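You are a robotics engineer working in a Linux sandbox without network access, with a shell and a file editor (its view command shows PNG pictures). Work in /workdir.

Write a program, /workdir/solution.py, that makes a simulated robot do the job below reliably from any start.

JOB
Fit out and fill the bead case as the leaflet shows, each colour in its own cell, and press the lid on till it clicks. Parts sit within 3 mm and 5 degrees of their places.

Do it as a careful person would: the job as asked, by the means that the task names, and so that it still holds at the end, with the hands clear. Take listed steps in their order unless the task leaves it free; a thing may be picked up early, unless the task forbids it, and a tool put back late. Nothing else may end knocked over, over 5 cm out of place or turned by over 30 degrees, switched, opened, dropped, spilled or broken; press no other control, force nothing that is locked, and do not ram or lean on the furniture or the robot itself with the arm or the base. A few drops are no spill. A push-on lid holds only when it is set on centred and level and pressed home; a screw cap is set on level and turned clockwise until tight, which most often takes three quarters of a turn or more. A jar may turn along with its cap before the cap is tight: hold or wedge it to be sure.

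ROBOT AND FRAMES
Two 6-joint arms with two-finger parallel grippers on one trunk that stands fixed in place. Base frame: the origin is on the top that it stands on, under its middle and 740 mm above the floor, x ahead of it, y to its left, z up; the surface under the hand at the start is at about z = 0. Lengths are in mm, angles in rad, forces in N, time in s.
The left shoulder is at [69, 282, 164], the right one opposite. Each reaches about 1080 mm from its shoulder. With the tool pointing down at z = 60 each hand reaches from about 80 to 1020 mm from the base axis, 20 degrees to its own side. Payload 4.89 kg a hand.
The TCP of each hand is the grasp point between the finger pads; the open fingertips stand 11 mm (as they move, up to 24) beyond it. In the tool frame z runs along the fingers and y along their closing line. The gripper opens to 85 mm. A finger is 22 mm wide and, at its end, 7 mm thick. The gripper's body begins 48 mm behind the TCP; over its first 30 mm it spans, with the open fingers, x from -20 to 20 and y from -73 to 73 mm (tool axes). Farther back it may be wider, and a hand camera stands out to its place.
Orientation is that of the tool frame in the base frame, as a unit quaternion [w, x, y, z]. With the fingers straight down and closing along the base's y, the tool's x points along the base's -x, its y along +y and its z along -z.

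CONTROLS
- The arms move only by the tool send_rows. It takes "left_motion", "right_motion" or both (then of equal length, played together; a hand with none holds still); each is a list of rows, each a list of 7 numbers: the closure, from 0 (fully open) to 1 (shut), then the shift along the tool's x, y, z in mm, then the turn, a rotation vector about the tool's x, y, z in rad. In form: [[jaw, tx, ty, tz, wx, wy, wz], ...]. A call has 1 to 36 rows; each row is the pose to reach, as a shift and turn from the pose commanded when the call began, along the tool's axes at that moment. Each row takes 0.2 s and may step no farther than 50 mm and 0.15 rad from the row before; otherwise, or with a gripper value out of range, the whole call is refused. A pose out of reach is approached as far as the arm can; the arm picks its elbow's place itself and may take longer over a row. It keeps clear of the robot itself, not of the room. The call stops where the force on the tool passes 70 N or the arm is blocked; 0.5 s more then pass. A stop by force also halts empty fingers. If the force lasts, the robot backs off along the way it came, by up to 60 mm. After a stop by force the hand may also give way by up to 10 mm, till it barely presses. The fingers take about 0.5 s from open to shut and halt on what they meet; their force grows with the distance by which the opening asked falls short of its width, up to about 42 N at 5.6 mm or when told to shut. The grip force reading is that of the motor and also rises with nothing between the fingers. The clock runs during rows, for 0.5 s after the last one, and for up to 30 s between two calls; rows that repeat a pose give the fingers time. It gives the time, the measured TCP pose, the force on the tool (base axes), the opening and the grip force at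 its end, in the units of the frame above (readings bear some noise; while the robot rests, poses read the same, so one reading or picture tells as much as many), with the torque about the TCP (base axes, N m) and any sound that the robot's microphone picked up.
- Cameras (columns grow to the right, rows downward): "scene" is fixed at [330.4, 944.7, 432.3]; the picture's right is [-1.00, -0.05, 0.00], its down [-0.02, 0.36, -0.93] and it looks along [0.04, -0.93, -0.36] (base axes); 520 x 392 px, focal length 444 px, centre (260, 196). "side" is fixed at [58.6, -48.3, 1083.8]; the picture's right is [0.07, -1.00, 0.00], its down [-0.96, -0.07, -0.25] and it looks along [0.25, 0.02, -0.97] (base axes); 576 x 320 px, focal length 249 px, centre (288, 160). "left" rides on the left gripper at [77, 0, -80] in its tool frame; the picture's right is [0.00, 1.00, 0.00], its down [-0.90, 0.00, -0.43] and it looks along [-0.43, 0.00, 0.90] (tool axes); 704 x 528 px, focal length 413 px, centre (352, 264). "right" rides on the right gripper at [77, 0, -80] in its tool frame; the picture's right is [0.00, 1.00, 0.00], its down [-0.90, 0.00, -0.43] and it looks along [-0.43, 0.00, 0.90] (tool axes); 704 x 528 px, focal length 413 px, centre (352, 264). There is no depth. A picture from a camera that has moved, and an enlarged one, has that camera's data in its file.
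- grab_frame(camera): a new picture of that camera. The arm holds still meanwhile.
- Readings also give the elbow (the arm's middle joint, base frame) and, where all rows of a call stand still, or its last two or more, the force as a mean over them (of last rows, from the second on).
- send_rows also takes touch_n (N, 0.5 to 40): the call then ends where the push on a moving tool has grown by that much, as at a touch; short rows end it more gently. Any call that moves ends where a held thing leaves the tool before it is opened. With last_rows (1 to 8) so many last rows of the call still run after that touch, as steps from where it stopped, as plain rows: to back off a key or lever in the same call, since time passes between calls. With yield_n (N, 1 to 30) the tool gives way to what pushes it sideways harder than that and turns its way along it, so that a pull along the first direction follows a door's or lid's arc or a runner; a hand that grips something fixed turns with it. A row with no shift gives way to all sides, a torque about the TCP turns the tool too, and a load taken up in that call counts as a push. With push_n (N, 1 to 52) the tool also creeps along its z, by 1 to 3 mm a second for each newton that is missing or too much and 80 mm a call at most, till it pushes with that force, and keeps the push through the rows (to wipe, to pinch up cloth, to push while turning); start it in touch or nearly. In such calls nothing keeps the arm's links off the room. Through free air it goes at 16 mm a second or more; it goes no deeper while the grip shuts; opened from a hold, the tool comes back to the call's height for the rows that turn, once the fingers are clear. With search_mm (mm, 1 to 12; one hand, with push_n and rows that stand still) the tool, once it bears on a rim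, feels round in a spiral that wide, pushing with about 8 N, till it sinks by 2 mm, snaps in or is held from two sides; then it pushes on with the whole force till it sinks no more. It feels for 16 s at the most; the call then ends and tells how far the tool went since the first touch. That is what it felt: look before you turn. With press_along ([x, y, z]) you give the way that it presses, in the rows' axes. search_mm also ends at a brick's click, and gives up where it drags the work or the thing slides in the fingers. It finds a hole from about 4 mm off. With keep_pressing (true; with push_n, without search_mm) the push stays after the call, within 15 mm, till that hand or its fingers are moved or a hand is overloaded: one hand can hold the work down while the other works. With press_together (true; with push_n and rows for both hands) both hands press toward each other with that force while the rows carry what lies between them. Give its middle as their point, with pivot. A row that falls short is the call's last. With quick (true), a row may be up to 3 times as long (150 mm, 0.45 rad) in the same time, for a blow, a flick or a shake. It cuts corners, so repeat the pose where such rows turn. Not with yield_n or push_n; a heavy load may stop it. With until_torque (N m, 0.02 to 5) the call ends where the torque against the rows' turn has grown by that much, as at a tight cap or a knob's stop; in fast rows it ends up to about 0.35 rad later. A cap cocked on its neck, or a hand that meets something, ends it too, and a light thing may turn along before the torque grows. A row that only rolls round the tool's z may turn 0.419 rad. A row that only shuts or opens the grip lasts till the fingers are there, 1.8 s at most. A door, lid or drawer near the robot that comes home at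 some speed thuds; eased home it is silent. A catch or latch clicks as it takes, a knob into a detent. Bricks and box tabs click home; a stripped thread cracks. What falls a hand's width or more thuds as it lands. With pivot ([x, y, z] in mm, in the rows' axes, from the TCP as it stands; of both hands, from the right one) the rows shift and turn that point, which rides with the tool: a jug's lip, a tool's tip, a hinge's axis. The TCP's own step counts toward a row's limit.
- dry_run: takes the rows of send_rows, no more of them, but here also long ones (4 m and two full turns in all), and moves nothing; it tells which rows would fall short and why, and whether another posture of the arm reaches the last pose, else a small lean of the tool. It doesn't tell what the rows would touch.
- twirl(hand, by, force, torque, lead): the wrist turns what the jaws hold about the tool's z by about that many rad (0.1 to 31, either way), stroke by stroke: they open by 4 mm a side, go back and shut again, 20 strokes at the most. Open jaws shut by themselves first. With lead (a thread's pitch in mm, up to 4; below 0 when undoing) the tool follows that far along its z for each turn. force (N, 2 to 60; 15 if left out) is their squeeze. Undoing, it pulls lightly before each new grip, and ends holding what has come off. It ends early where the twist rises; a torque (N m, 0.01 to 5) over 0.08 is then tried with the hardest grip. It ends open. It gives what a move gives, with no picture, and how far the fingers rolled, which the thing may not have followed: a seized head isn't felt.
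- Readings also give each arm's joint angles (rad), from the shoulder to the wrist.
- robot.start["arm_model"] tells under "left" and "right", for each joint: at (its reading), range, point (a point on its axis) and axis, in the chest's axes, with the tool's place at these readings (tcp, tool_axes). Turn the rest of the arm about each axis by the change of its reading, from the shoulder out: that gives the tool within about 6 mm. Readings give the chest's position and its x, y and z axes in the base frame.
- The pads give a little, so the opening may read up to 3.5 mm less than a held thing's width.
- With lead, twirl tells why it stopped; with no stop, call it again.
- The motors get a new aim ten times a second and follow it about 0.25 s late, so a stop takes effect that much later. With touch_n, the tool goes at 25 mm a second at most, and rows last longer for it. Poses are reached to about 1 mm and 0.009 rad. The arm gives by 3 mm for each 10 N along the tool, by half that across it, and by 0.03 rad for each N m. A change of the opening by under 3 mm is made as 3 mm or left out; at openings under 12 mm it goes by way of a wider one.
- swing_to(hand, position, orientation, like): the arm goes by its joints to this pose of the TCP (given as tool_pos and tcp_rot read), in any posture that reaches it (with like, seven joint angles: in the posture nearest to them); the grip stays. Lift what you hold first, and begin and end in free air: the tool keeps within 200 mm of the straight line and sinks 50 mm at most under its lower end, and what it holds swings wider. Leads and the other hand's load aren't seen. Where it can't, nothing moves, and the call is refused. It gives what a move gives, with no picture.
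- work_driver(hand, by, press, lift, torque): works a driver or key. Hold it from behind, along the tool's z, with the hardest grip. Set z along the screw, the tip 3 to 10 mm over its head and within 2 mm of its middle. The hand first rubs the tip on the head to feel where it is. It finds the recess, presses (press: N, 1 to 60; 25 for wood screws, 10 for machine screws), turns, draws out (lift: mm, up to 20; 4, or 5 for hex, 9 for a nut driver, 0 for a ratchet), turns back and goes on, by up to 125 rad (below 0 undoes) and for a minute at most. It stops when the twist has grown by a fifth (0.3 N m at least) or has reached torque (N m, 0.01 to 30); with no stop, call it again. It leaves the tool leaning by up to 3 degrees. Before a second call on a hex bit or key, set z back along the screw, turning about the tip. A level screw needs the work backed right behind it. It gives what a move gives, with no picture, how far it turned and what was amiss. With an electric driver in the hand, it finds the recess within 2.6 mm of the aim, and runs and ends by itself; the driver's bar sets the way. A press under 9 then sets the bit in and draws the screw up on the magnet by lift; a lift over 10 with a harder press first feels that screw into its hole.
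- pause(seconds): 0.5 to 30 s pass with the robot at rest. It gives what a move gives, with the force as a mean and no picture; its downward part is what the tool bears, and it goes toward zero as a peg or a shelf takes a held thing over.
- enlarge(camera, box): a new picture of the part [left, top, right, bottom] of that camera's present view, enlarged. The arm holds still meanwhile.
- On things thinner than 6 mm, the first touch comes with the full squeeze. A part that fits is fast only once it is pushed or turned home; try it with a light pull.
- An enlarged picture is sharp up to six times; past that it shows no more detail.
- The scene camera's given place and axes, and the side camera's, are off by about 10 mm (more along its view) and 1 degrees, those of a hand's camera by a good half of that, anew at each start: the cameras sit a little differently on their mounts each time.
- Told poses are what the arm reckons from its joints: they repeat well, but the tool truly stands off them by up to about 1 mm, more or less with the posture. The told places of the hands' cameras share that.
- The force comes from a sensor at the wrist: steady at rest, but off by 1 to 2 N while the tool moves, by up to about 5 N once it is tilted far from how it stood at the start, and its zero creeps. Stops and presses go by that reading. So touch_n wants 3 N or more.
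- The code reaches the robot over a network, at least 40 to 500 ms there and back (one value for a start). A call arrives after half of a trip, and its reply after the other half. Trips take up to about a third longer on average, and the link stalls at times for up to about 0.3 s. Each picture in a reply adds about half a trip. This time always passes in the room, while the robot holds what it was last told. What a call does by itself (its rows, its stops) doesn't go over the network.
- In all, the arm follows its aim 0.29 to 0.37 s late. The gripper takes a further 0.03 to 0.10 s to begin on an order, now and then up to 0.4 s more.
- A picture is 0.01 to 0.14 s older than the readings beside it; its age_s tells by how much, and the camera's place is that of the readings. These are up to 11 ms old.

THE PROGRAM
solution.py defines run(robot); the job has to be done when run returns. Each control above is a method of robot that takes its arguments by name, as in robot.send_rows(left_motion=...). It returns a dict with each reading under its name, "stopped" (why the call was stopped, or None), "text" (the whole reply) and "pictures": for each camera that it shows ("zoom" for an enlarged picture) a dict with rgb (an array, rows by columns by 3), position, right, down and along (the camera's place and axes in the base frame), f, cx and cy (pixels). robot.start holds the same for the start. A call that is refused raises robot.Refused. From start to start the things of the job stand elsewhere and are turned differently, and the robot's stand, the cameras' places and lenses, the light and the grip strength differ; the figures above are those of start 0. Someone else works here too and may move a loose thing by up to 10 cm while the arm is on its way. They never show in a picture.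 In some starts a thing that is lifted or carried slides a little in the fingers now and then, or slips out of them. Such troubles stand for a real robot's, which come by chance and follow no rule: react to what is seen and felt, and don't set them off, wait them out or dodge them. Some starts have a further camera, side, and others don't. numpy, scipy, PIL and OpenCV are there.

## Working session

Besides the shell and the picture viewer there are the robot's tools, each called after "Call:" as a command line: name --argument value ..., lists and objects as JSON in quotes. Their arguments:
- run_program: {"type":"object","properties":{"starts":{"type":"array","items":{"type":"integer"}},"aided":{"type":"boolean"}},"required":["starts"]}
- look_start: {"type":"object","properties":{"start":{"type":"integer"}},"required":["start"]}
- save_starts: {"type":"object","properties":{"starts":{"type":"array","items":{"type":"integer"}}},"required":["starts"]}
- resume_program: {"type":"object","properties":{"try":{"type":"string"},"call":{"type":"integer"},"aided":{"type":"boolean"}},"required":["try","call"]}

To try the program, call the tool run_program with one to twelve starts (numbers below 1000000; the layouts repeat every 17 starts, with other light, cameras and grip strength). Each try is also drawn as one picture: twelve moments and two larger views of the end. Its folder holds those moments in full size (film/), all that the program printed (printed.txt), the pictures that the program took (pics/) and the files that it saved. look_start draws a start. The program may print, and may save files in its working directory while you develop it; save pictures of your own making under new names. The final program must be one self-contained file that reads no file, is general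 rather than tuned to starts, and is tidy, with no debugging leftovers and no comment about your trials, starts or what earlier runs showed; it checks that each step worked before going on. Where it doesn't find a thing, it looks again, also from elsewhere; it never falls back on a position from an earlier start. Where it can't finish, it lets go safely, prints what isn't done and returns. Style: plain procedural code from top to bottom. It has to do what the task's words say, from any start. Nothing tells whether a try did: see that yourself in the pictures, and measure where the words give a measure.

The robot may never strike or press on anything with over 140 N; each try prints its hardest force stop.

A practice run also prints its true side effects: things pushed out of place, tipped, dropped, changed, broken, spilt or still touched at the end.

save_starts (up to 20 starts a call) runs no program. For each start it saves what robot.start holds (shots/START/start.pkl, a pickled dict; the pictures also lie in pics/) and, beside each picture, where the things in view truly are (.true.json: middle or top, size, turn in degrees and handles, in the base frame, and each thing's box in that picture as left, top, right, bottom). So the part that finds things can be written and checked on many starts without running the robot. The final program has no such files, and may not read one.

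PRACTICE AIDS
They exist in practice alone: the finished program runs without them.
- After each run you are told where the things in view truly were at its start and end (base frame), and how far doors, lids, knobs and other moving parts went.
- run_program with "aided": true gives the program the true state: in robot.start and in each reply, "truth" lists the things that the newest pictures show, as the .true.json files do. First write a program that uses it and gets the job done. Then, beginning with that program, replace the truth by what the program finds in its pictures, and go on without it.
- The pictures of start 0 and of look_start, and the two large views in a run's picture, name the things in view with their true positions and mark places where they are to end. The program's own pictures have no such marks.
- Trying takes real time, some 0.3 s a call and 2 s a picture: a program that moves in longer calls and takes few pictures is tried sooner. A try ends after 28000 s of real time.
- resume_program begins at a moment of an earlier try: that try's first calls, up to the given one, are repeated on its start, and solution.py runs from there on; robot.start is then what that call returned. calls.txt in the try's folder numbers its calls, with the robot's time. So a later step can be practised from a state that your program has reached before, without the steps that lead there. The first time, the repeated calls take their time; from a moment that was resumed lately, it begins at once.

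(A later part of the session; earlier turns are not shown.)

View /workdir/tmp/a.png

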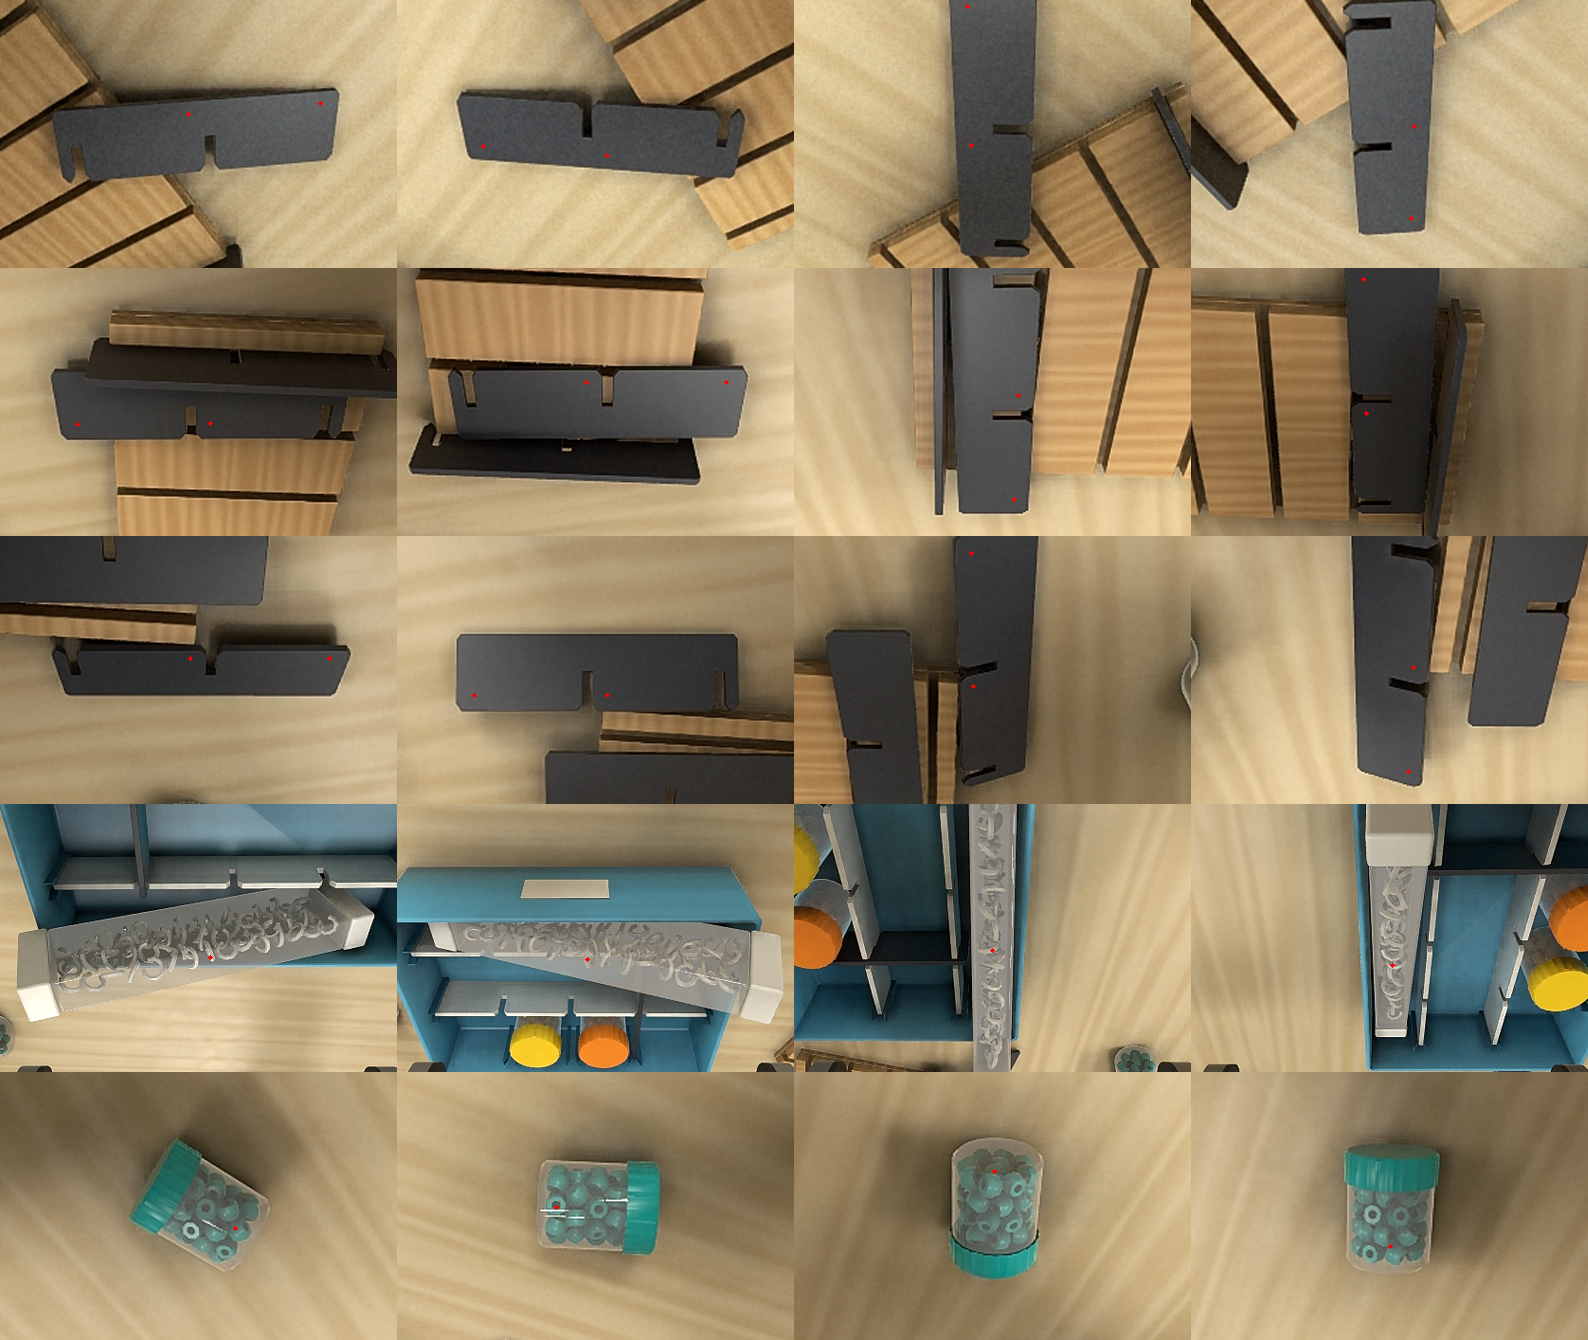

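```bash
cd /workdir; wc -l src/*.py; cat src/10_head.py src/20_arm.py src/25_parts.py
```

```text
   76 src/10_head.py
  255 src/20_arm.py
   93 src/25_parts.py
  269 src/30_see.py
  237 src/40_find.py
  225 src/50_plan.py
  520 src/60_job.py
  231 src/aided_main.py
   46 src/dev_trace.py
   31 src/lab_drop.py
   29 src/test_drop.py
 2012 total
"""Fit out and fill the bead case as its leaflet shows, then press the lid on.

Lengths are in mm.  A hand's pose is [x, y, z, yaw, pitch, roll] with the angles in degrees;
at zero angles the fingers point down and close along y.  A thing's pose has the same form.
The case's own x runs along it to the right and its y from the label to the ribbed back wall.
"""
from itertools import islice

import cv2
import numpy as np
from scipy.optimize import least_squares
from scipy.spatial.transform import Rotation

HANDS = ("left", "right")
SIDE = {"left": 1, "right": -1}
OTHER = {"left": "right", "right": "left"}
DOWN = np.diag([-1.0, 1.0, -1.0])
UP = np.array([0.0, 0.0, 1.0, 0.0, 0.0, 0.0])

state = {}


# ---------------------------------------------------------------- geometry

def pose(x, y, z, yaw=0.0, pitch=0.0, roll=0.0):
    return np.array([x, y, z, yaw, pitch, roll], float)


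def axes(p):
    a, b, c = np.radians(p[3:6])
    ca, sa, cb, sb, cc, sc = np.cos(a), np.sin(a), np.cos(b), np.sin(b), np.cos(c), np.sin(c)
    return np.array([[ca * cb, ca * sb * sc - sa * cc, ca * sb * cc + sa * sc],
                     [sa * cb, sa * sb * sc + ca * cc, sa * sb * cc - ca * sc],
                     [-sb, cb * sc, cb * cc]])


def pose_of(position, matrix):
    pitch = np.arctan2(-matrix[2, 0], np.hypot(matrix[0, 0], matrix[1, 0]))
    angles = [np.arctan2(matrix[1, 0], matrix[0, 0]), pitch, np.arctan2(matrix[2, 1], matrix[2, 2])]
    if np.cos(pitch) < 1e-6:
        angles = [np.arctan2(-matrix[0, 1], matrix[1, 1]), pitch, 0.0]
    return np.r_[position, np.degrees(angles)]


def to_world(p, points):
    return np.asarray(points, float) @ axes(p).T + p[:3]


def to_local(p, points):
    return (np.asarray(points, float) - p[:3]) @ axes(p)


def compose(a, b):
    return pose_of(to_world(a, b[:3]), axes(a) @ axes(b))


def inverse(p):
    return pose_of(-p[:3] @ axes(p), axes(p).T)


def wrap(angle, period=360.0):
    return (angle + period / 2) % period - period / 2


def apart(a, b):
    return float(np.hypot(a[0] - b[0], a[1] - b[1]))


def backed_off(p, distance):
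    return np.r_[to_world(p, [0, 0, distance]), p[3:]]


def tip_reach(opening):
    """How far the fingertips stand beyond the TCP at this opening."""
    return np.interp(opening, [0, 17, 34, 47, 59, 72, 85], [23.8, 24.0, 23.1, 21.5, 19.0, 15.5, 11.0])


# ---------------------------------------------------------------- reach

# Spheres that enclose a hand, in the axes of its pose: x, y, z, radius.
HAND_SPHERES = np.array([[0, 44, 0, 17], [0, -44, 0, 17], [0, 54, 45, 25], [0, -54, 45, 25], [0, 0, 90, 53],
                         [0, 0, 130, 53], [0, 0, 180, 42], [0, 0, 242, 53], [-82, 0, 102, 22]], float)
LEAFLET_TOP, LEAFLET_HALF = 250.0, 212.0
MAST = [([33, 0, 0], [-2, 0, 78], 33), ([4, 0, 100], [-104, 0, 500], 15)]


def arm_posture(hand, p):
    """Inverse kinematics of the elbow-up arm: its joint angles and joint places, or None."""
    side, turn = SIDE[hand], axes(p)
    base = np.array([60.0, 420.0 * side, 164.0])
    wrist = p[:3] + 242 * turn[:, 2]
    span = apart(wrist, base)
    if span < 140:
        return None
    heading = np.arctan2(wrist[1] - base[1], wrist[0] - base[0]) + side * np.arcsin(134 / span)
    ahead = np.array([np.cos(heading), np.sin(heading), 0])
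    across = np.array([-ahead[1], ahead[0], 0])
    link = np.cross(across, turn[:, 2])
    bend = np.linalg.norm(link)
    if bend < 0.3:
        return None
    link /= bend
    middle = wrist - 100 * link
    inner = middle + 127 * side * across
    out, rise = (inner - base) @ ahead, inner[2] - base[2]
    cos_elbow = (out ** 2 + rise ** 2 - 425 ** 2 - 392 ** 2) / (2 * 425 * 392)
    if abs(cos_elbow) > 0.98:
        return None
    elbow = np.arccos(cos_elbow)
    shoulder = np.arctan2(out, rise) - np.arctan2(392 * np.sin(elbow), 425 + 392 * cos_elbow)
    nod = shoulder + elbow + np.arctan2(link[2], link @ ahead)
    spin = np.arctan2(np.cross(link, turn[:, 0]) @ turn[:, 2], link @ turn[:, 0])
    if elbow > 2.84 or shoulder < -1.6 or not -1.1 < nod < 4.7 or abs(spin) > 3.0:
        return None
    inward = -side * across
    upper = 425 * (np.sin(shoulder) * ahead + [0, 0, np.cos(shoulder)])
    links = [(base * [1, 1, 0], base + [0, 0, 8], 95), (base, base + 139 * inward, 85),
             (base + 138 * inward, base + 138 * inward + upper, 55)]
    return {"yaw": np.degrees(heading + spin), "wrist": [middle, inner], "links": links}


def distance_to_segment(points, a, b):
    a, b = np.asarray(a, float), np.asarray(b, float)
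    share = np.clip((points - a) @ (b - a) / max((b - a) @ (b - a), 1e-9), 0, 1)
    return np.linalg.norm(points - a - share[:, None] * (b - a), axis=1)


def spheres_of(hand, p):
    """The middles and the radii of spheres that enclose the hand and what it holds."""
    spheres = np.vstack([HAND_SPHERES, state["load"][hand]])
    return to_world(p, spheres[:, :3]), spheres[:, 3]


def clearance(hand, p):
    """The least gap between the hand and the robot's own body, with the other arm parked."""
    arm = arm_posture(hand, p)
    if arm is None:
        return -100.0
    points, radii = spheres_of(hand, p)
    points, radii = np.vstack([points, arm["wrist"]]), np.r_[radii, 53, 53]
    links = arm["links"] + PARKED_LINKS[OTHER[hand]] + MAST + state["shun"][hand]
    return float(min((distance_to_segment(points, a, b) - radius - radii).min() for a, b, radius in links))


def leaflet_gaps(points):
    """How far each point lies from the leaflet, which leans back at the table's far side, its neighbours and the wall."""
    (foot, middle), (x, y, z) = state["leaflet"], np.moveaxis(points, -1, 0)
    beside = np.minimum(np.abs(y - middle) - LEAFLET_HALF - 8, 480 - np.abs(y))
    return np.minimum(np.maximum.reduce([(foot - x) * 0.8 + z * 0.6, z - LEAFLET_TOP, beside]), foot + 190 - x)


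def room(hand, p):
    """The least gap between the hand and the leaflets."""
    points, radii = spheres_of(hand, p)
    return float((leaflet_gaps(points) - radii).min())


def lowest(hand, p):
    """The height of the lowest point of the hand and of what it holds."""
    points, radii = spheres_of(hand, p)
    return float(min((points[:, 2] - radii).min(), to_world(p, [0, 0, -19])[2] - 10))


def parked(hand):
    return pose(400, 480 * SIDE[hand], 340)


PARKED_LINKS = {hand: arm_posture(hand, parked(hand))["links"] for hand in HANDS}


def unwound(hand, p):
    """The same pose with the yaw counted the way the wrist has to turn to it."""
    arm = arm_posture(hand, p)
    p = np.array(p, float)
    if arm is not None:
        p[3] = arm["yaw"] + wrap(p[3] - arm["yaw"])
    return p


def steps(start, poses, stride=40.0):
    """Poses along the way, close enough together to be rows."""
    out = []
    for goal in poses:
        change = goal - start
        count = int(max(np.linalg.norm(change[:3]) / stride, np.abs(change[3:]).sum() / 7.5)) + 1
        out += [start + change * (i + 1) / count for i in range(count)]
        start = goal
    return out


def routes(hand, start, goal):
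    """Ways to the goal that go no lower than their lower end, the plainest of the clear ones first."""
    level = max(start[2], goal[2])
    ways = [[goal]]
    for x, y, z in ((330, 150, level), (330, 150, level + 70), (400, 250, level + 40), (280, 30, level + 40),
                    (380, 100, max(level, 260))):
        at = [x, y * SIDE[hand], z]
        leave, arrive = np.r_[at, start[3:]], np.r_[at, goal[3:]]
        ways += [[(leave + arrive) / 2, goal], [leave, arrive, goal],
                 [leave, leave * [1, 1, 1, 1, 0, 0], arrive * [1, 1, 1, 1, 0, 0], arrive, goal]]
    needs = [(measure, min(enough, measure(hand, start) - 4, measure(hand, goal) - 4))
             for measure, enough in ((clearance, 15), (room, 20), (lowest, 58))]
    rest = []
    for way in ways:
        path = steps(start, way)
        lack = max(need - min(measure(hand, p) for p in path) for measure, need in needs)
        if lack <= 0:
            yield way
        else:
            rest.append((lack, way))
    for lack, way in sorted(rest, key=lambda entry: entry[0])[:3]:
        if lack < 20:
            yield way


# ---------------------------------------------------------------- motion

def measured(hand):
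    reply = state["reply"]
    w, x, y, z = reply[hand + "_tcp_rot"]
    return pose_of(reply[hand + "_tool_pos"], Rotation.from_quat([x, y, z, w]).as_matrix() @ DOWN)


def opening(hand):
    return state["reply"][hand + "_opening"]


def rows_for(hand, poses):
    """Rows that take the hand from the pose now commanded through these poses."""
    origin = state["commanded"][hand]
    tool = axes(origin) @ DOWN
    closure = float(np.clip(1 - state["jaw"][hand] / 85, 0, 1))
    rows, last = [], np.zeros(3)
    for p in poses:
        turn = Rotation.from_matrix(tool.T @ axes(p) @ DOWN).as_rotvec()
        long_way = turn * (1 - 2 * np.pi / max(np.linalg.norm(turn), 1e-9))
        last = long_way if np.linalg.norm(long_way - last) < np.linalg.norm(turn - last) and turn.any() else turn
        rows.append([closure, *((p[:3] - origin[:3]) @ tool), *last])
    return rows


def batches(start, poses):
    """Split a row of poses into calls that are short enough and turn by less than half a turn."""
    batch = []
    for p in poses:
        if len(batch) == 36 or (batch and np.abs(p[3:] - start[3:]).sum() > 160):
            yield batch
            start, batch = batch[-1], []
        batch.append(p)
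    yield batch


def resync(hand):
    """Take the pose where the hand stands as the commanded one."""
    now = measured(hand)
    now[3] = state["at"][hand][3] + wrap(now[3] - state["at"][hand][3])
    state["commanded"][hand] = state["at"][hand] = now


def move(hand, poses, stride=30.0, rest=0, **options):
    """Go straight through the poses.  Returns why the hand stopped early, or None."""
    path = steps(state["at"][hand], poses, stride)
    for batch in batches(state["at"][hand], path + path[-1:] * rest):
        reply = state["reply"] = state["robot"].send_rows(**{hand + "_motion": rows_for(hand, batch)}, **options)
        trace("move", hand, batch[-1], reply)
        line = steps(state["at"][hand], batch, 0.3) if "on the row's line" in reply["text"] else batch[-1:]
        misses = [np.linalg.norm(p[:3] - measured(hand)[:3]) for p in line]
        state["at"][hand] = state["commanded"][hand] = line[int(np.argmin(misses))]
        short = "out of reach" in reply["text"] or min(misses) > 15
        if short or "is now the measured" in reply["text"]:
            resync(hand)
            state["commanded"][OTHER[hand]] = measured(OTHER[hand])
        if short or reply["stopped"]:
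            return reply["stopped"] or "out of reach"
    return None


def settle(hand, goal):
    """Go to a pose in free air and take out what the arm falls short of it."""
    stop = move(hand, [goal], rest=1)
    for _ in range(2):
        error = compose(inverse(goal), measured(hand))
        if stop or (np.abs(error[:3]).max() < 0.55 and np.abs(error[3:]).max() < 0.35):
            break
        state["commanded"][hand] = measured(hand)
        stop = move(hand, [goal], rest=1)
    return stop


def in_reach(hand, poses):
    """Ask the robot whether it could go through these poses."""
    path = steps(state["at"][hand], poses, 60.0)
    picks = np.unique(np.linspace(0, len(path) - 1, min(len(path), 36)).round().astype(int))
    try:
        reply = state["robot"].dry_run(**{hand + "_motion": rows_for(hand, [path[i] for i in picks])})
    except state["robot"].Refused as refusal:
        note("DRY refused", refusal)
        return False
    if "short" in reply["text"]:
        note("DRY", state["at"][hand], poses[-1], reply["text"][reply["text"].find("("):][:160])
    return "short" not in reply["text"]


def travel(hand, goal):
    """Go through free air to a pose above the things on the table.  Returns why not, or None."""
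    goal = unwound(hand, goal)
    for way in islice(routes(hand, state["at"][hand], goal), 5):
        if in_reach(hand, way):
            return move(hand, way, rest=1)
    return "no way"


def grip(hand, width):
    state["jaw"][hand] = width
    return move(hand, [state["at"][hand]], rest=2)


def park(hand):
    """Take a hand out of the other one's way.  Returns whether it is."""
    def there():
        return np.linalg.norm(measured(hand)[:3] - parked(hand)[:3]) < 20

    for _ in range(3):
        if there():
            break
        rise = 200 - state["at"][hand][2]
        if rise > 0 and clearance(hand, state["at"][hand] + UP * rise) > 10:
            move(hand, [state["at"][hand] + UP * rise])
        if travel(hand, parked(hand)) == "no way":
            move(hand, [(state["at"][hand] * 3 + parked(hand)) / 4], stride=10)
    return there()


# ---------------------------------------------------------------- the parts

def block(x, y, low, high, corner=0.0, centre=(0, 0)):
    """The corners of an upright block with these half sizes, rounded as seen from above."""
    turns = np.radians([0, 30, 60, 90] if corner else [0])
    ring = [(sx * (x - corner + corner * np.cos(t)), sy * (y - corner + corner * np.sin(t)))
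            for sx in (-1, 1) for sy in (-1, 1) for t in turns]
    return np.array([[u + centre[0], v + centre[1], z] for u, v in ring for z in (low, high)], float)


def drum(radius, low, high):
    turns = np.linspace(0, 2 * np.pi, 48, endpoint=False)
    return np.array([[radius * np.cos(t), radius * np.sin(t), z] for t in turns for z in (low, high)])


# Half sizes.  A part's pose is that of its middle, with its x along it and its z up when it stands.
HALF = {"case": (93, 71, 26), "long divider": (89.5, 1.5, 15), "short divider": (54, 1.5, 15),
        "pot": (17, 17, 21), "clip box": (83, 10, 20), "lid": (96.5, 74.5, 19), "rack": (48, 74, 6)}


def kind_of(name):
    return next(kind for kind in HALF if kind in name)


def upper_face(p, solid):
    """The corners of the block's face that looks up in this pose."""
    up = axes(p)[2]
    axis = np.argmax(np.abs(up))
    heights = solid[:, axis] * np.sign(up[axis])
    return solid[heights > heights.max() - 0.01]


def shape_of(name, p, eye):
    """The coloured solids by which a part in this pose is recognised from a place given in its own axes."""
    kind = kind_of(name)
    x, y, z = HALF[kind]
    if kind == "case":
        body = np.vstack([block(x, y, -z, z - 1.2, 3), block(x - 0.9, y - 0.9, z - 0.2, z - 0.1, 2)])
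        mouth = block(x - 3, y - 3, z - 0.8, z + 20)
        return [(name, body, z - 0.6)] + ([("not rim", mouth, z - 0.8)] if name == "case" else [])
    if kind == "rack":
        return [("rack", block(x, y, -z, z))]
    if kind == "pot":
        return [(name.split()[0], np.vstack([drum(16.55, 9.6, 20.6), drum(16.1, 9.1, 21)]))]
    if kind == "lid":
        bar = np.vstack([block(41, 6.9, 12, 17), block(43, 5, 12, 17), block(41, 5, 10, 19)])
        return [("handle", bar)] + [("handle", block(5, 6, -8, 10, centre=(side * 37.5, 0)), -8) for side in (-1, 1)]
    if kind == "clip box":
        caps = [upper_face(p, block(6.5, y, -z, z, centre=(side * 76.5, 0))) for side in (-1, 1)]
        return [("white", block(x, y - 0.5, 0.5 - z, z - 0.5))] + [("bright", cap) for cap in caps]
    plate = np.vstack([block(x - 3, y, -z, z), block(x, y, 3 - z, z - 3)])
    long, standing = kind == "long divider", abs(axes(p)[2, 2]) > 0.9
    if standing and abs(eye[1]) < 6:
        return [("white", plate)] if long else [("grey", plate[plate[:, 2] > 0]), ("dark", plate, 3 - z)]
    if standing:
        top = upper_face(p, block(x - 0.5, y, -z, z))
        return [("white", top)] if long else [("grey", top), ("dark", plate)]
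    return [("white" if long else "grey", plate)]


def blocks_of(name):
    """The blocks that a part is made of: for each its middle and its half sizes."""
    kind = kind_of(name)
    if kind == "lid":
        return [((0, 0, -13.5), (96.5, 74.5, 5.5)), ((0, 0, 5), (43, 7, 14))]
    if kind != "case":
        return [((0, 0, 0), HALF[kind])]
    walls = [((91.5 * side, 0, 0), (1.5, 71, 26)) for side in (-1, 1)]
    walls += [((0, 69.5 * side, 0), (93, 1.5, 26)) for side in (-1, 1)]
    ribs = [((87 * side, y, -5.5), (3, 4.5, 16.5)) for side in (-1, 1) for y in (17, -34)]
    ribs += [((x, 65, -5.5), (4.5, 3, 16.5)) for x in (-45, 0, 45)]
    return [((0, 0, -24), (93, 71, 2))] + walls + ribs


# The leaflet's steps, each with its parts and their places in the case's axes.
COLUMNS = (-67.7, -22.5, 22.5, 67.7)
STEPS = [
    {"long divider 1": pose(0, 16.9, -7), "long divider 2": pose(0, -34.1, -7)},
    {f"short divider {i + 1}": pose(x, 13.1, -7, 90) for i, x in enumerate((-45, 0, 45))},
    {colour + " pot": pose(x, 42.8, -1) for colour, x in zip(("red", "orange", "yellow", "green"), COLUMNS)},
    {colour + " pot": pose(x, -8.5, -1) for colour, x in zip(("teal", "blue", "purple", "pink"), COLUMNS)},
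    {"clip box": pose(0, -54.6, -2)},
    {"lid": pose(0, 0, 37)}]
PLACES = {name: place for step in STEPS for name, place in step.items()}


def where(name):
    """A part's pose as last seen; what is in its place goes with the case."""
    if name in state["seated"]:
        return compose(state["things"]["case"], state["seated"][name])
    return state["things"].get(name)
```

```bash
cd /workdir; cat src/30_see.py
```

```text
# ---------------------------------------------------------------- pictures

SINE = 0.43
COSINE = np.sqrt(1 - SINE ** 2)
CAMERA_PLACE = np.array([-77.0, 0.0, 80.0])
CAMERA_AXES = np.array([[0, COSINE, SINE], [1, 0, 0], [0, SINE, -COSINE]])


def view_from(hand, picture, width):
    """A picture with the pose and the opening of the hand that took it."""
    u, _, vt = np.linalg.svd(np.array([picture["right"], picture["down"], picture["along"]]).T)
    turn = u @ vt @ CAMERA_AXES.T
    return {"hand": hand, "pose": pose_of(picture["position"] - turn @ CAMERA_PLACE, turn), "opening": width,
            "rgb": picture["rgb"].astype(np.float32), "f": picture["f"], "maps": {}, "in the way": [],
            "centre": np.array([picture["cx"], picture["cy"]]) - 0.5}


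def camera(view, mount=None):
    """The place and the axes of the camera that took a view."""
    mount = state["mount"][view["hand"]] if mount is None else mount
    turn = axes(view["pose"]) @ CAMERA_AXES
    return to_world(view["pose"], CAMERA_PLACE) + turn @ mount[:3], turn @ axes(mount)


def project(view, points, mount=None):
    """The pixels of these points, and their depths."""
    place, turn = camera(view, mount)
    local = (np.asarray(points, float) - place) @ turn
    depth = np.maximum(local[..., 2], 5.0)
    return local[..., :2] / depth[..., None] * view["f"] + view["centre"], depth


def on_level(view, pixels, height):
    """Where the rays through these pixels meet a level plane."""
    place, turn = camera(view)
    flat = (np.asarray(pixels, float) - view["centre"]) / view["f"]
    rays = np.concatenate([flat, np.ones_like(flat[..., :1])], axis=-1) @ turn.T
    return place + rays * ((height - place[2]) / np.minimum(rays[..., 2], -1e-3))[..., None]


def sample(image, pixels, beyond=0.0):
    """The image's values at these pixels."""
    shape = pixels.shape[:-1]
    flat = np.clip(pixels.reshape(-1, 2), -1e4, 1e4).astype(np.float32)
    grid = np.pad(flat, ((0, -len(flat) % 1024 + 1024), (0, 0))).reshape(-1, 1024, 2)
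    values = cv2.remap(image, grid, None, cv2.INTER_LINEAR, borderValue=(beyond,) * 3)
    return values.reshape(-1, *image.shape[2:])[:len(flat)].reshape(*shape, *image.shape[2:])


def cover(view, solids, grow=0):
    """A mask of the pixels that these convex solids cover."""
    mask = np.zeros(view["rgb"].shape[:2], np.uint8)
    for solid in solids:
        pixels, depth = project(view, solid)
        if depth.max() > 5:
            cv2.fillConvexPoly(mask, cv2.convexHull(np.round(np.clip(pixels, -2e4, 2e4)).astype(np.int32)), 1)
    return cv2.dilate(mask, np.ones((2 * grow + 1,) * 2, np.uint8)) if grow else mask


def finger_solids(p, width):
    """Convex solids that enclose the fingers and their links."""
    tip, half = -tip_reach(width), max(width, 0) / 2
    solids = []
    for side in (-1, 1):
        solids += [block(11.3, 3.7, tip, tip + 38, centre=(0, side * (half + 3.7))),
                   np.vstack([block(7.5, 1, tip + 6, tip + 7, centre=(0, side * (half + 9))),
                              block(7.5, 6.5, tip + 14, tip + 40, centre=(0, side * (half + 7)))]),
                   np.vstack([block(7, 11, tip + 39, tip + 56, 0, (0, side * (half + 13))),
                              block(7, 12, 47, 60, 0, (0, side * (0.3 * half + 48)))])]
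    return [to_world(p, solid) for solid in solids]


def hidden(view):
    """Where the view's own fingers, and whatever else was said to be in the way, hide the room."""
    if "hidden" not in view:
        solids = finger_solids(view["pose"], view["opening"]) + view["in the way"]
        view["hidden"] = cover(view, solids, 3 if state["mount"][view["hand"]].any() else 25).astype(np.float32)
    return view["hidden"]


# ---------------------------------------------------------------- colours

TABLE_TINT = np.array([1.11, 1.0, 0.82], np.float32)
# For each cap its hue, how far the hue may be off, and the saturation at which the colour begins.
CAPS = {"red": (359, 11, 0.36), "orange": (27, 12, 0.52), "yellow": (49, 9, 0.42), "green": (124, 25, 0.28),
        "teal": (177, 14, 0.33), "blue": (228, 14, 0.33), "purple": (273, 22, 0.24), "pink": (327, 22, 0.2)}


def ramp(values, zero, one):
    return np.clip((values - zero) / (one - zero), 0, 1)


def balance(views):
    """Take one hand's colour balance and brightness from the bare wood in its views."""
    places = np.stack(np.meshgrid(np.arange(170, 460, 6), np.arange(-330, 330, 6), 0), axis=-1).reshape(-1, 3)
    colours = []
    for view in views:
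        pixels = project(view, places)[0]
        colours.append(sample(view["rgb"], pixels[sample(hidden(view), pixels, 1.0) < 0.1]))
    colours = np.vstack(colours)
    warmth = (colours[:, 0] - colours[:, 2]) / (colours[:, 0] + colours[:, 2] + 1)
    wood = colours[np.abs(warmth - np.median(warmth)) < 0.04]
    state["gain"][views[0]["hand"]] = TABLE_TINT / np.median(wood, axis=0)


def colour_map(view, colour):
    """For each pixel, from 0 to 1, how well it shows this colour."""
    if "hsv" not in view:
        rgb = cv2.GaussianBlur(view["rgb"], (0, 0), 0.6) * state["gain"][view["hand"]]
        view["hsv"] = cv2.split(cv2.cvtColor(rgb.astype(np.float32), cv2.COLOR_RGB2HSV))
        view["warmth"] = (rgb[..., 0] - rgb[..., 2]) / (rgb[..., 0] + rgb[..., 2] + 0.1)
    if colour not in view["maps"]:
        (hue, saturation, value), warmth = view["hsv"], view["warmth"]
        if colour in CAPS:
            middle, spread, pale = CAPS[colour]
            likeness = ramp(np.abs(wrap(hue - middle)), spread + 2, spread - 3) * ramp(saturation, pale - 0.05, pale + 0.08)
            likeness *= ramp(value, 0.12, 0.22)
        elif colour == "case":
            likeness = ramp(warmth, 0.05, -0.16)
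        elif colour == "not rim":
            likeness = 1 - ramp(warmth, 0.0, -0.25) * ramp(np.log(value + 0.02), -1.1, 0.2)
        elif colour == "veiled case":
            likeness = ramp(warmth, 0.06, -0.04)
        elif colour == "handle":
            likeness = ramp(warmth, -0.06, -0.26) * ramp(np.abs(hue - 196), 26, 16)
        elif colour == "white":
            likeness = ramp(np.abs(warmth - 0.02), 0.2, 0.02) * ramp(value, 0.2, 0.75) * ramp(value, -2.0, 1.4)
        elif colour == "bright":
            likeness = ramp(saturation, 0.22, 0.1) * ramp(value, 0.7, 1.35)
        elif colour == "rack":
            likeness = ramp(warmth, 0.16, 0.32) * ramp(saturation, 0.75, 0.6)
        elif colour == "busy":
            light = np.log(value + 0.05)
            likeness = ramp(cv2.GaussianBlur(np.abs(light - cv2.GaussianBlur(light, (0, 0), 2)), (0, 0), 1.5), 0.01, 0.08)
        elif colour == "grey":
            likeness = ramp(np.abs(warmth), 0.2, 0.04) * ramp(value, 1.15, 0.6)
        else:
            likeness = ramp(np.log(value + 0.02), 0.0, -1.6)
        view["maps"] = {**dict(list(view["maps"].items())[-2:]), colour: likeness.astype(np.float32)}
    return view["maps"][colour]


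# ---------------------------------------------------------------- fitting outlines

def outline(view, p, solid, level=None, spacing=5.0):
    """Points of a convex solid that lie on its outline in a view: in its own axes, as pixels, and their normals.

    With a level, only the points at that height of the solid count.
    """
    pixels, depth = project(view, to_world(p, solid))
    first = cv2.convexHull(pixels.astype(np.float32), returnPoints=False)[:, 0]
    second = np.roll(first, -1)
    sides = pixels[second] - pixels[first]
    lengths = np.linalg.norm(sides, axis=1) + 1e-9
    corners = len(lengths) <= 8
    counts = np.where(corners & (lengths > 3), np.maximum(lengths / spacing, 4), lengths / spacing)
    ends = np.cumsum(counts)
    along = np.arange(0.5, ends[-1], max(1.0, ends[-1] / 1500))
    k = np.searchsorted(ends, along)
    share = (1 - (ends[k] - along) / counts[k])[:, None]
    near, far = (1 - share) / depth[first[k], None], share / depth[second[k], None]
    points = (solid[first[k]] * near + solid[second[k]] * far) / (near + far)
    at = pixels[first[k]] + sides[k] * share
    normals = np.c_[sides[k, 1], -sides[k, 0]] / lengths[k, None]
    height, width = view["rgb"].shape[:2]
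    shown = (at > 4).all(axis=1) & (at < [width - 5, height - 5]).all(axis=1)
    if level is not None:
        shown &= np.abs(points[:, 2] - level) < 1.2
    for offset in (-2, 2):
        shown &= sample(hidden(view), at + offset * normals) < 0.1
    return points[shown], at[shown], normals[shown]


def find_edges(view, colour, at, normals, reach):
    """Along each normal, how far out the colour ends, and how plainly."""
    offsets = np.arange(-reach - 3, reach + 3.1, 0.5)
    lines = at[:, None] + offsets[:, None] * normals[:, None]
    profile = sample(colour_map(view, colour), lines, np.nan)
    profile[sample(hidden(view), lines) > 0.5] = np.nan
    count = len(offsets) - 12
    steps_down = sum(profile[:, 6 - i:6 - i + count] - profile[:, 6 + i:6 + i + count] for i in (1, 2, 3, 4, 5)) / 5
    steps_down = np.nan_to_num(steps_down)
    best = np.argmax(steps_down * (1 - 0.35 * (offsets[6:-6] / reach) ** 2), axis=1)
    found, strength = offsets[6:-6][best], steps_down[np.arange(len(at)), best]
    close = np.arange(-3, 3.1, 0.5)
    rgb = sample(view["rgb"], at[:, None] + (found[:, None] + close)[..., None] * normals[:, None])
    rgb = rgb / (rgb.mean(axis=2, keepdims=True) + 10) ** (0.0 if colour in ("white", "bright", "grey", "dark", "not rim") else 0.7)
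    inside, outside = rgb[:, :3].mean(axis=1), rgb[:, -3:].mean(axis=1)
    change = inside - outside
    share = np.einsum("ijk,ik->ij", rgb[:, 3:-3] - outside[:, None], change) / ((change ** 2).sum(axis=1)[:, None] + 1e-6)
    return found + np.clip(np.clip(share, -0.1, 1.1).sum(axis=1) * 0.5 - 1.75, -1.2, 1.2), strength


def match(views, name, p, reach):
    """For each view the model's outline points, the pixels where the outline was found, and the normals."""
    matches, shown = [], 0
    for view in views:
        for colour, *solid in shape_of(name, p, to_local(p, camera(view)[0])):
            points, at, normals = outline(view, p, *solid)
            shown += len(points)
            if len(points):
                offset, strength = find_edges(view, colour, at, normals, reach)
                clear = strength > 0.2
                matches.append((view, points[clear], (at + offset[:, None] * normals)[clear], normals[clear]))
    return matches, shown


def misfit(matches, p, mount=None):
    errors = [((project(view, to_world(p, points), mount)[0] - found) * normals).sum(axis=1)
              for view, points, found, normals in matches]
    return np.concatenate(errors + [[]])


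def fit(views, name, guess, doubt, reaches=(12, 5, 3)):
    """Move a part from the guess onto its outline in the views.

    doubt gives how far the pose may be off: along its heading, across it and up, and in yaw, pitch and roll.
    Returns the pose and the share of the visible outline that was found there.
    """
    doubt = np.asarray(doubt, float)
    free = np.flatnonzero(doubt)
    change, support = np.zeros(len(free)), 0.0
    level, tilt = guess * [1, 1, 1, 1, 0, 0], guess * [0, 0, 0, 0, 1, 1]

    def moved(values):
        step = np.zeros(6)
        step[free] = values
        return compose(compose(level, step), tilt)

    for reach in reaches:
        matches, shown = match(views, name, moved(change), reach)
        if sum(len(entry[1]) for entry in matches) < 10:
            return moved(change), 0.0
        scale = max(0.6, reach / 5)

        def residuals(values):
            errors = misfit(matches, moved(values))
            return np.r_[errors / (1 + (errors / scale) ** 2) ** 0.3, 1.5 * values / doubt[free]]

        change = least_squares(residuals, change, diff_step=None, x_scale=1.0, max_nfev=12, ftol=1e-4).x
        support = np.count_nonzero(np.abs(misfit(matches, moved(change))) < 1.3) / max(shown, 20)
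    return moved(change), support


def calibrate(views, guess):
    """Find how one hand's camera sits on its mount, from views of the case.  Returns the case's pose and the support."""
    hand = views[0]["hand"]
    values, support = np.r_[state["mount"][hand], guess[[0, 1, 3]]], 0.0
    doubt = np.array([8, 8, 15, 1, 1, 1])

    def case(values):
        return pose(values[6], values[7], guess[2], values[8])

    for reach in (30, 14, 6, 3, 3):
        matches, shown = match(views, "case", case(values), reach)
        scale = max(0.5, reach / 4)

        def residuals(values):
            errors = misfit(matches, case(values), values[:6])
            return np.r_[errors / (1 + (errors / scale) ** 2) ** 0.3, values[:6] / doubt]

        values = least_squares(residuals, values, x_scale="jac", max_nfev=20, ftol=1e-5).x
        state["mount"][hand] = values[:6]
        support = np.count_nonzero(np.abs(misfit(matches, case(values))) < 1.3) / max(shown, 20)
        for view in views:
            view.pop("hidden", None)
    return case(values), support
```

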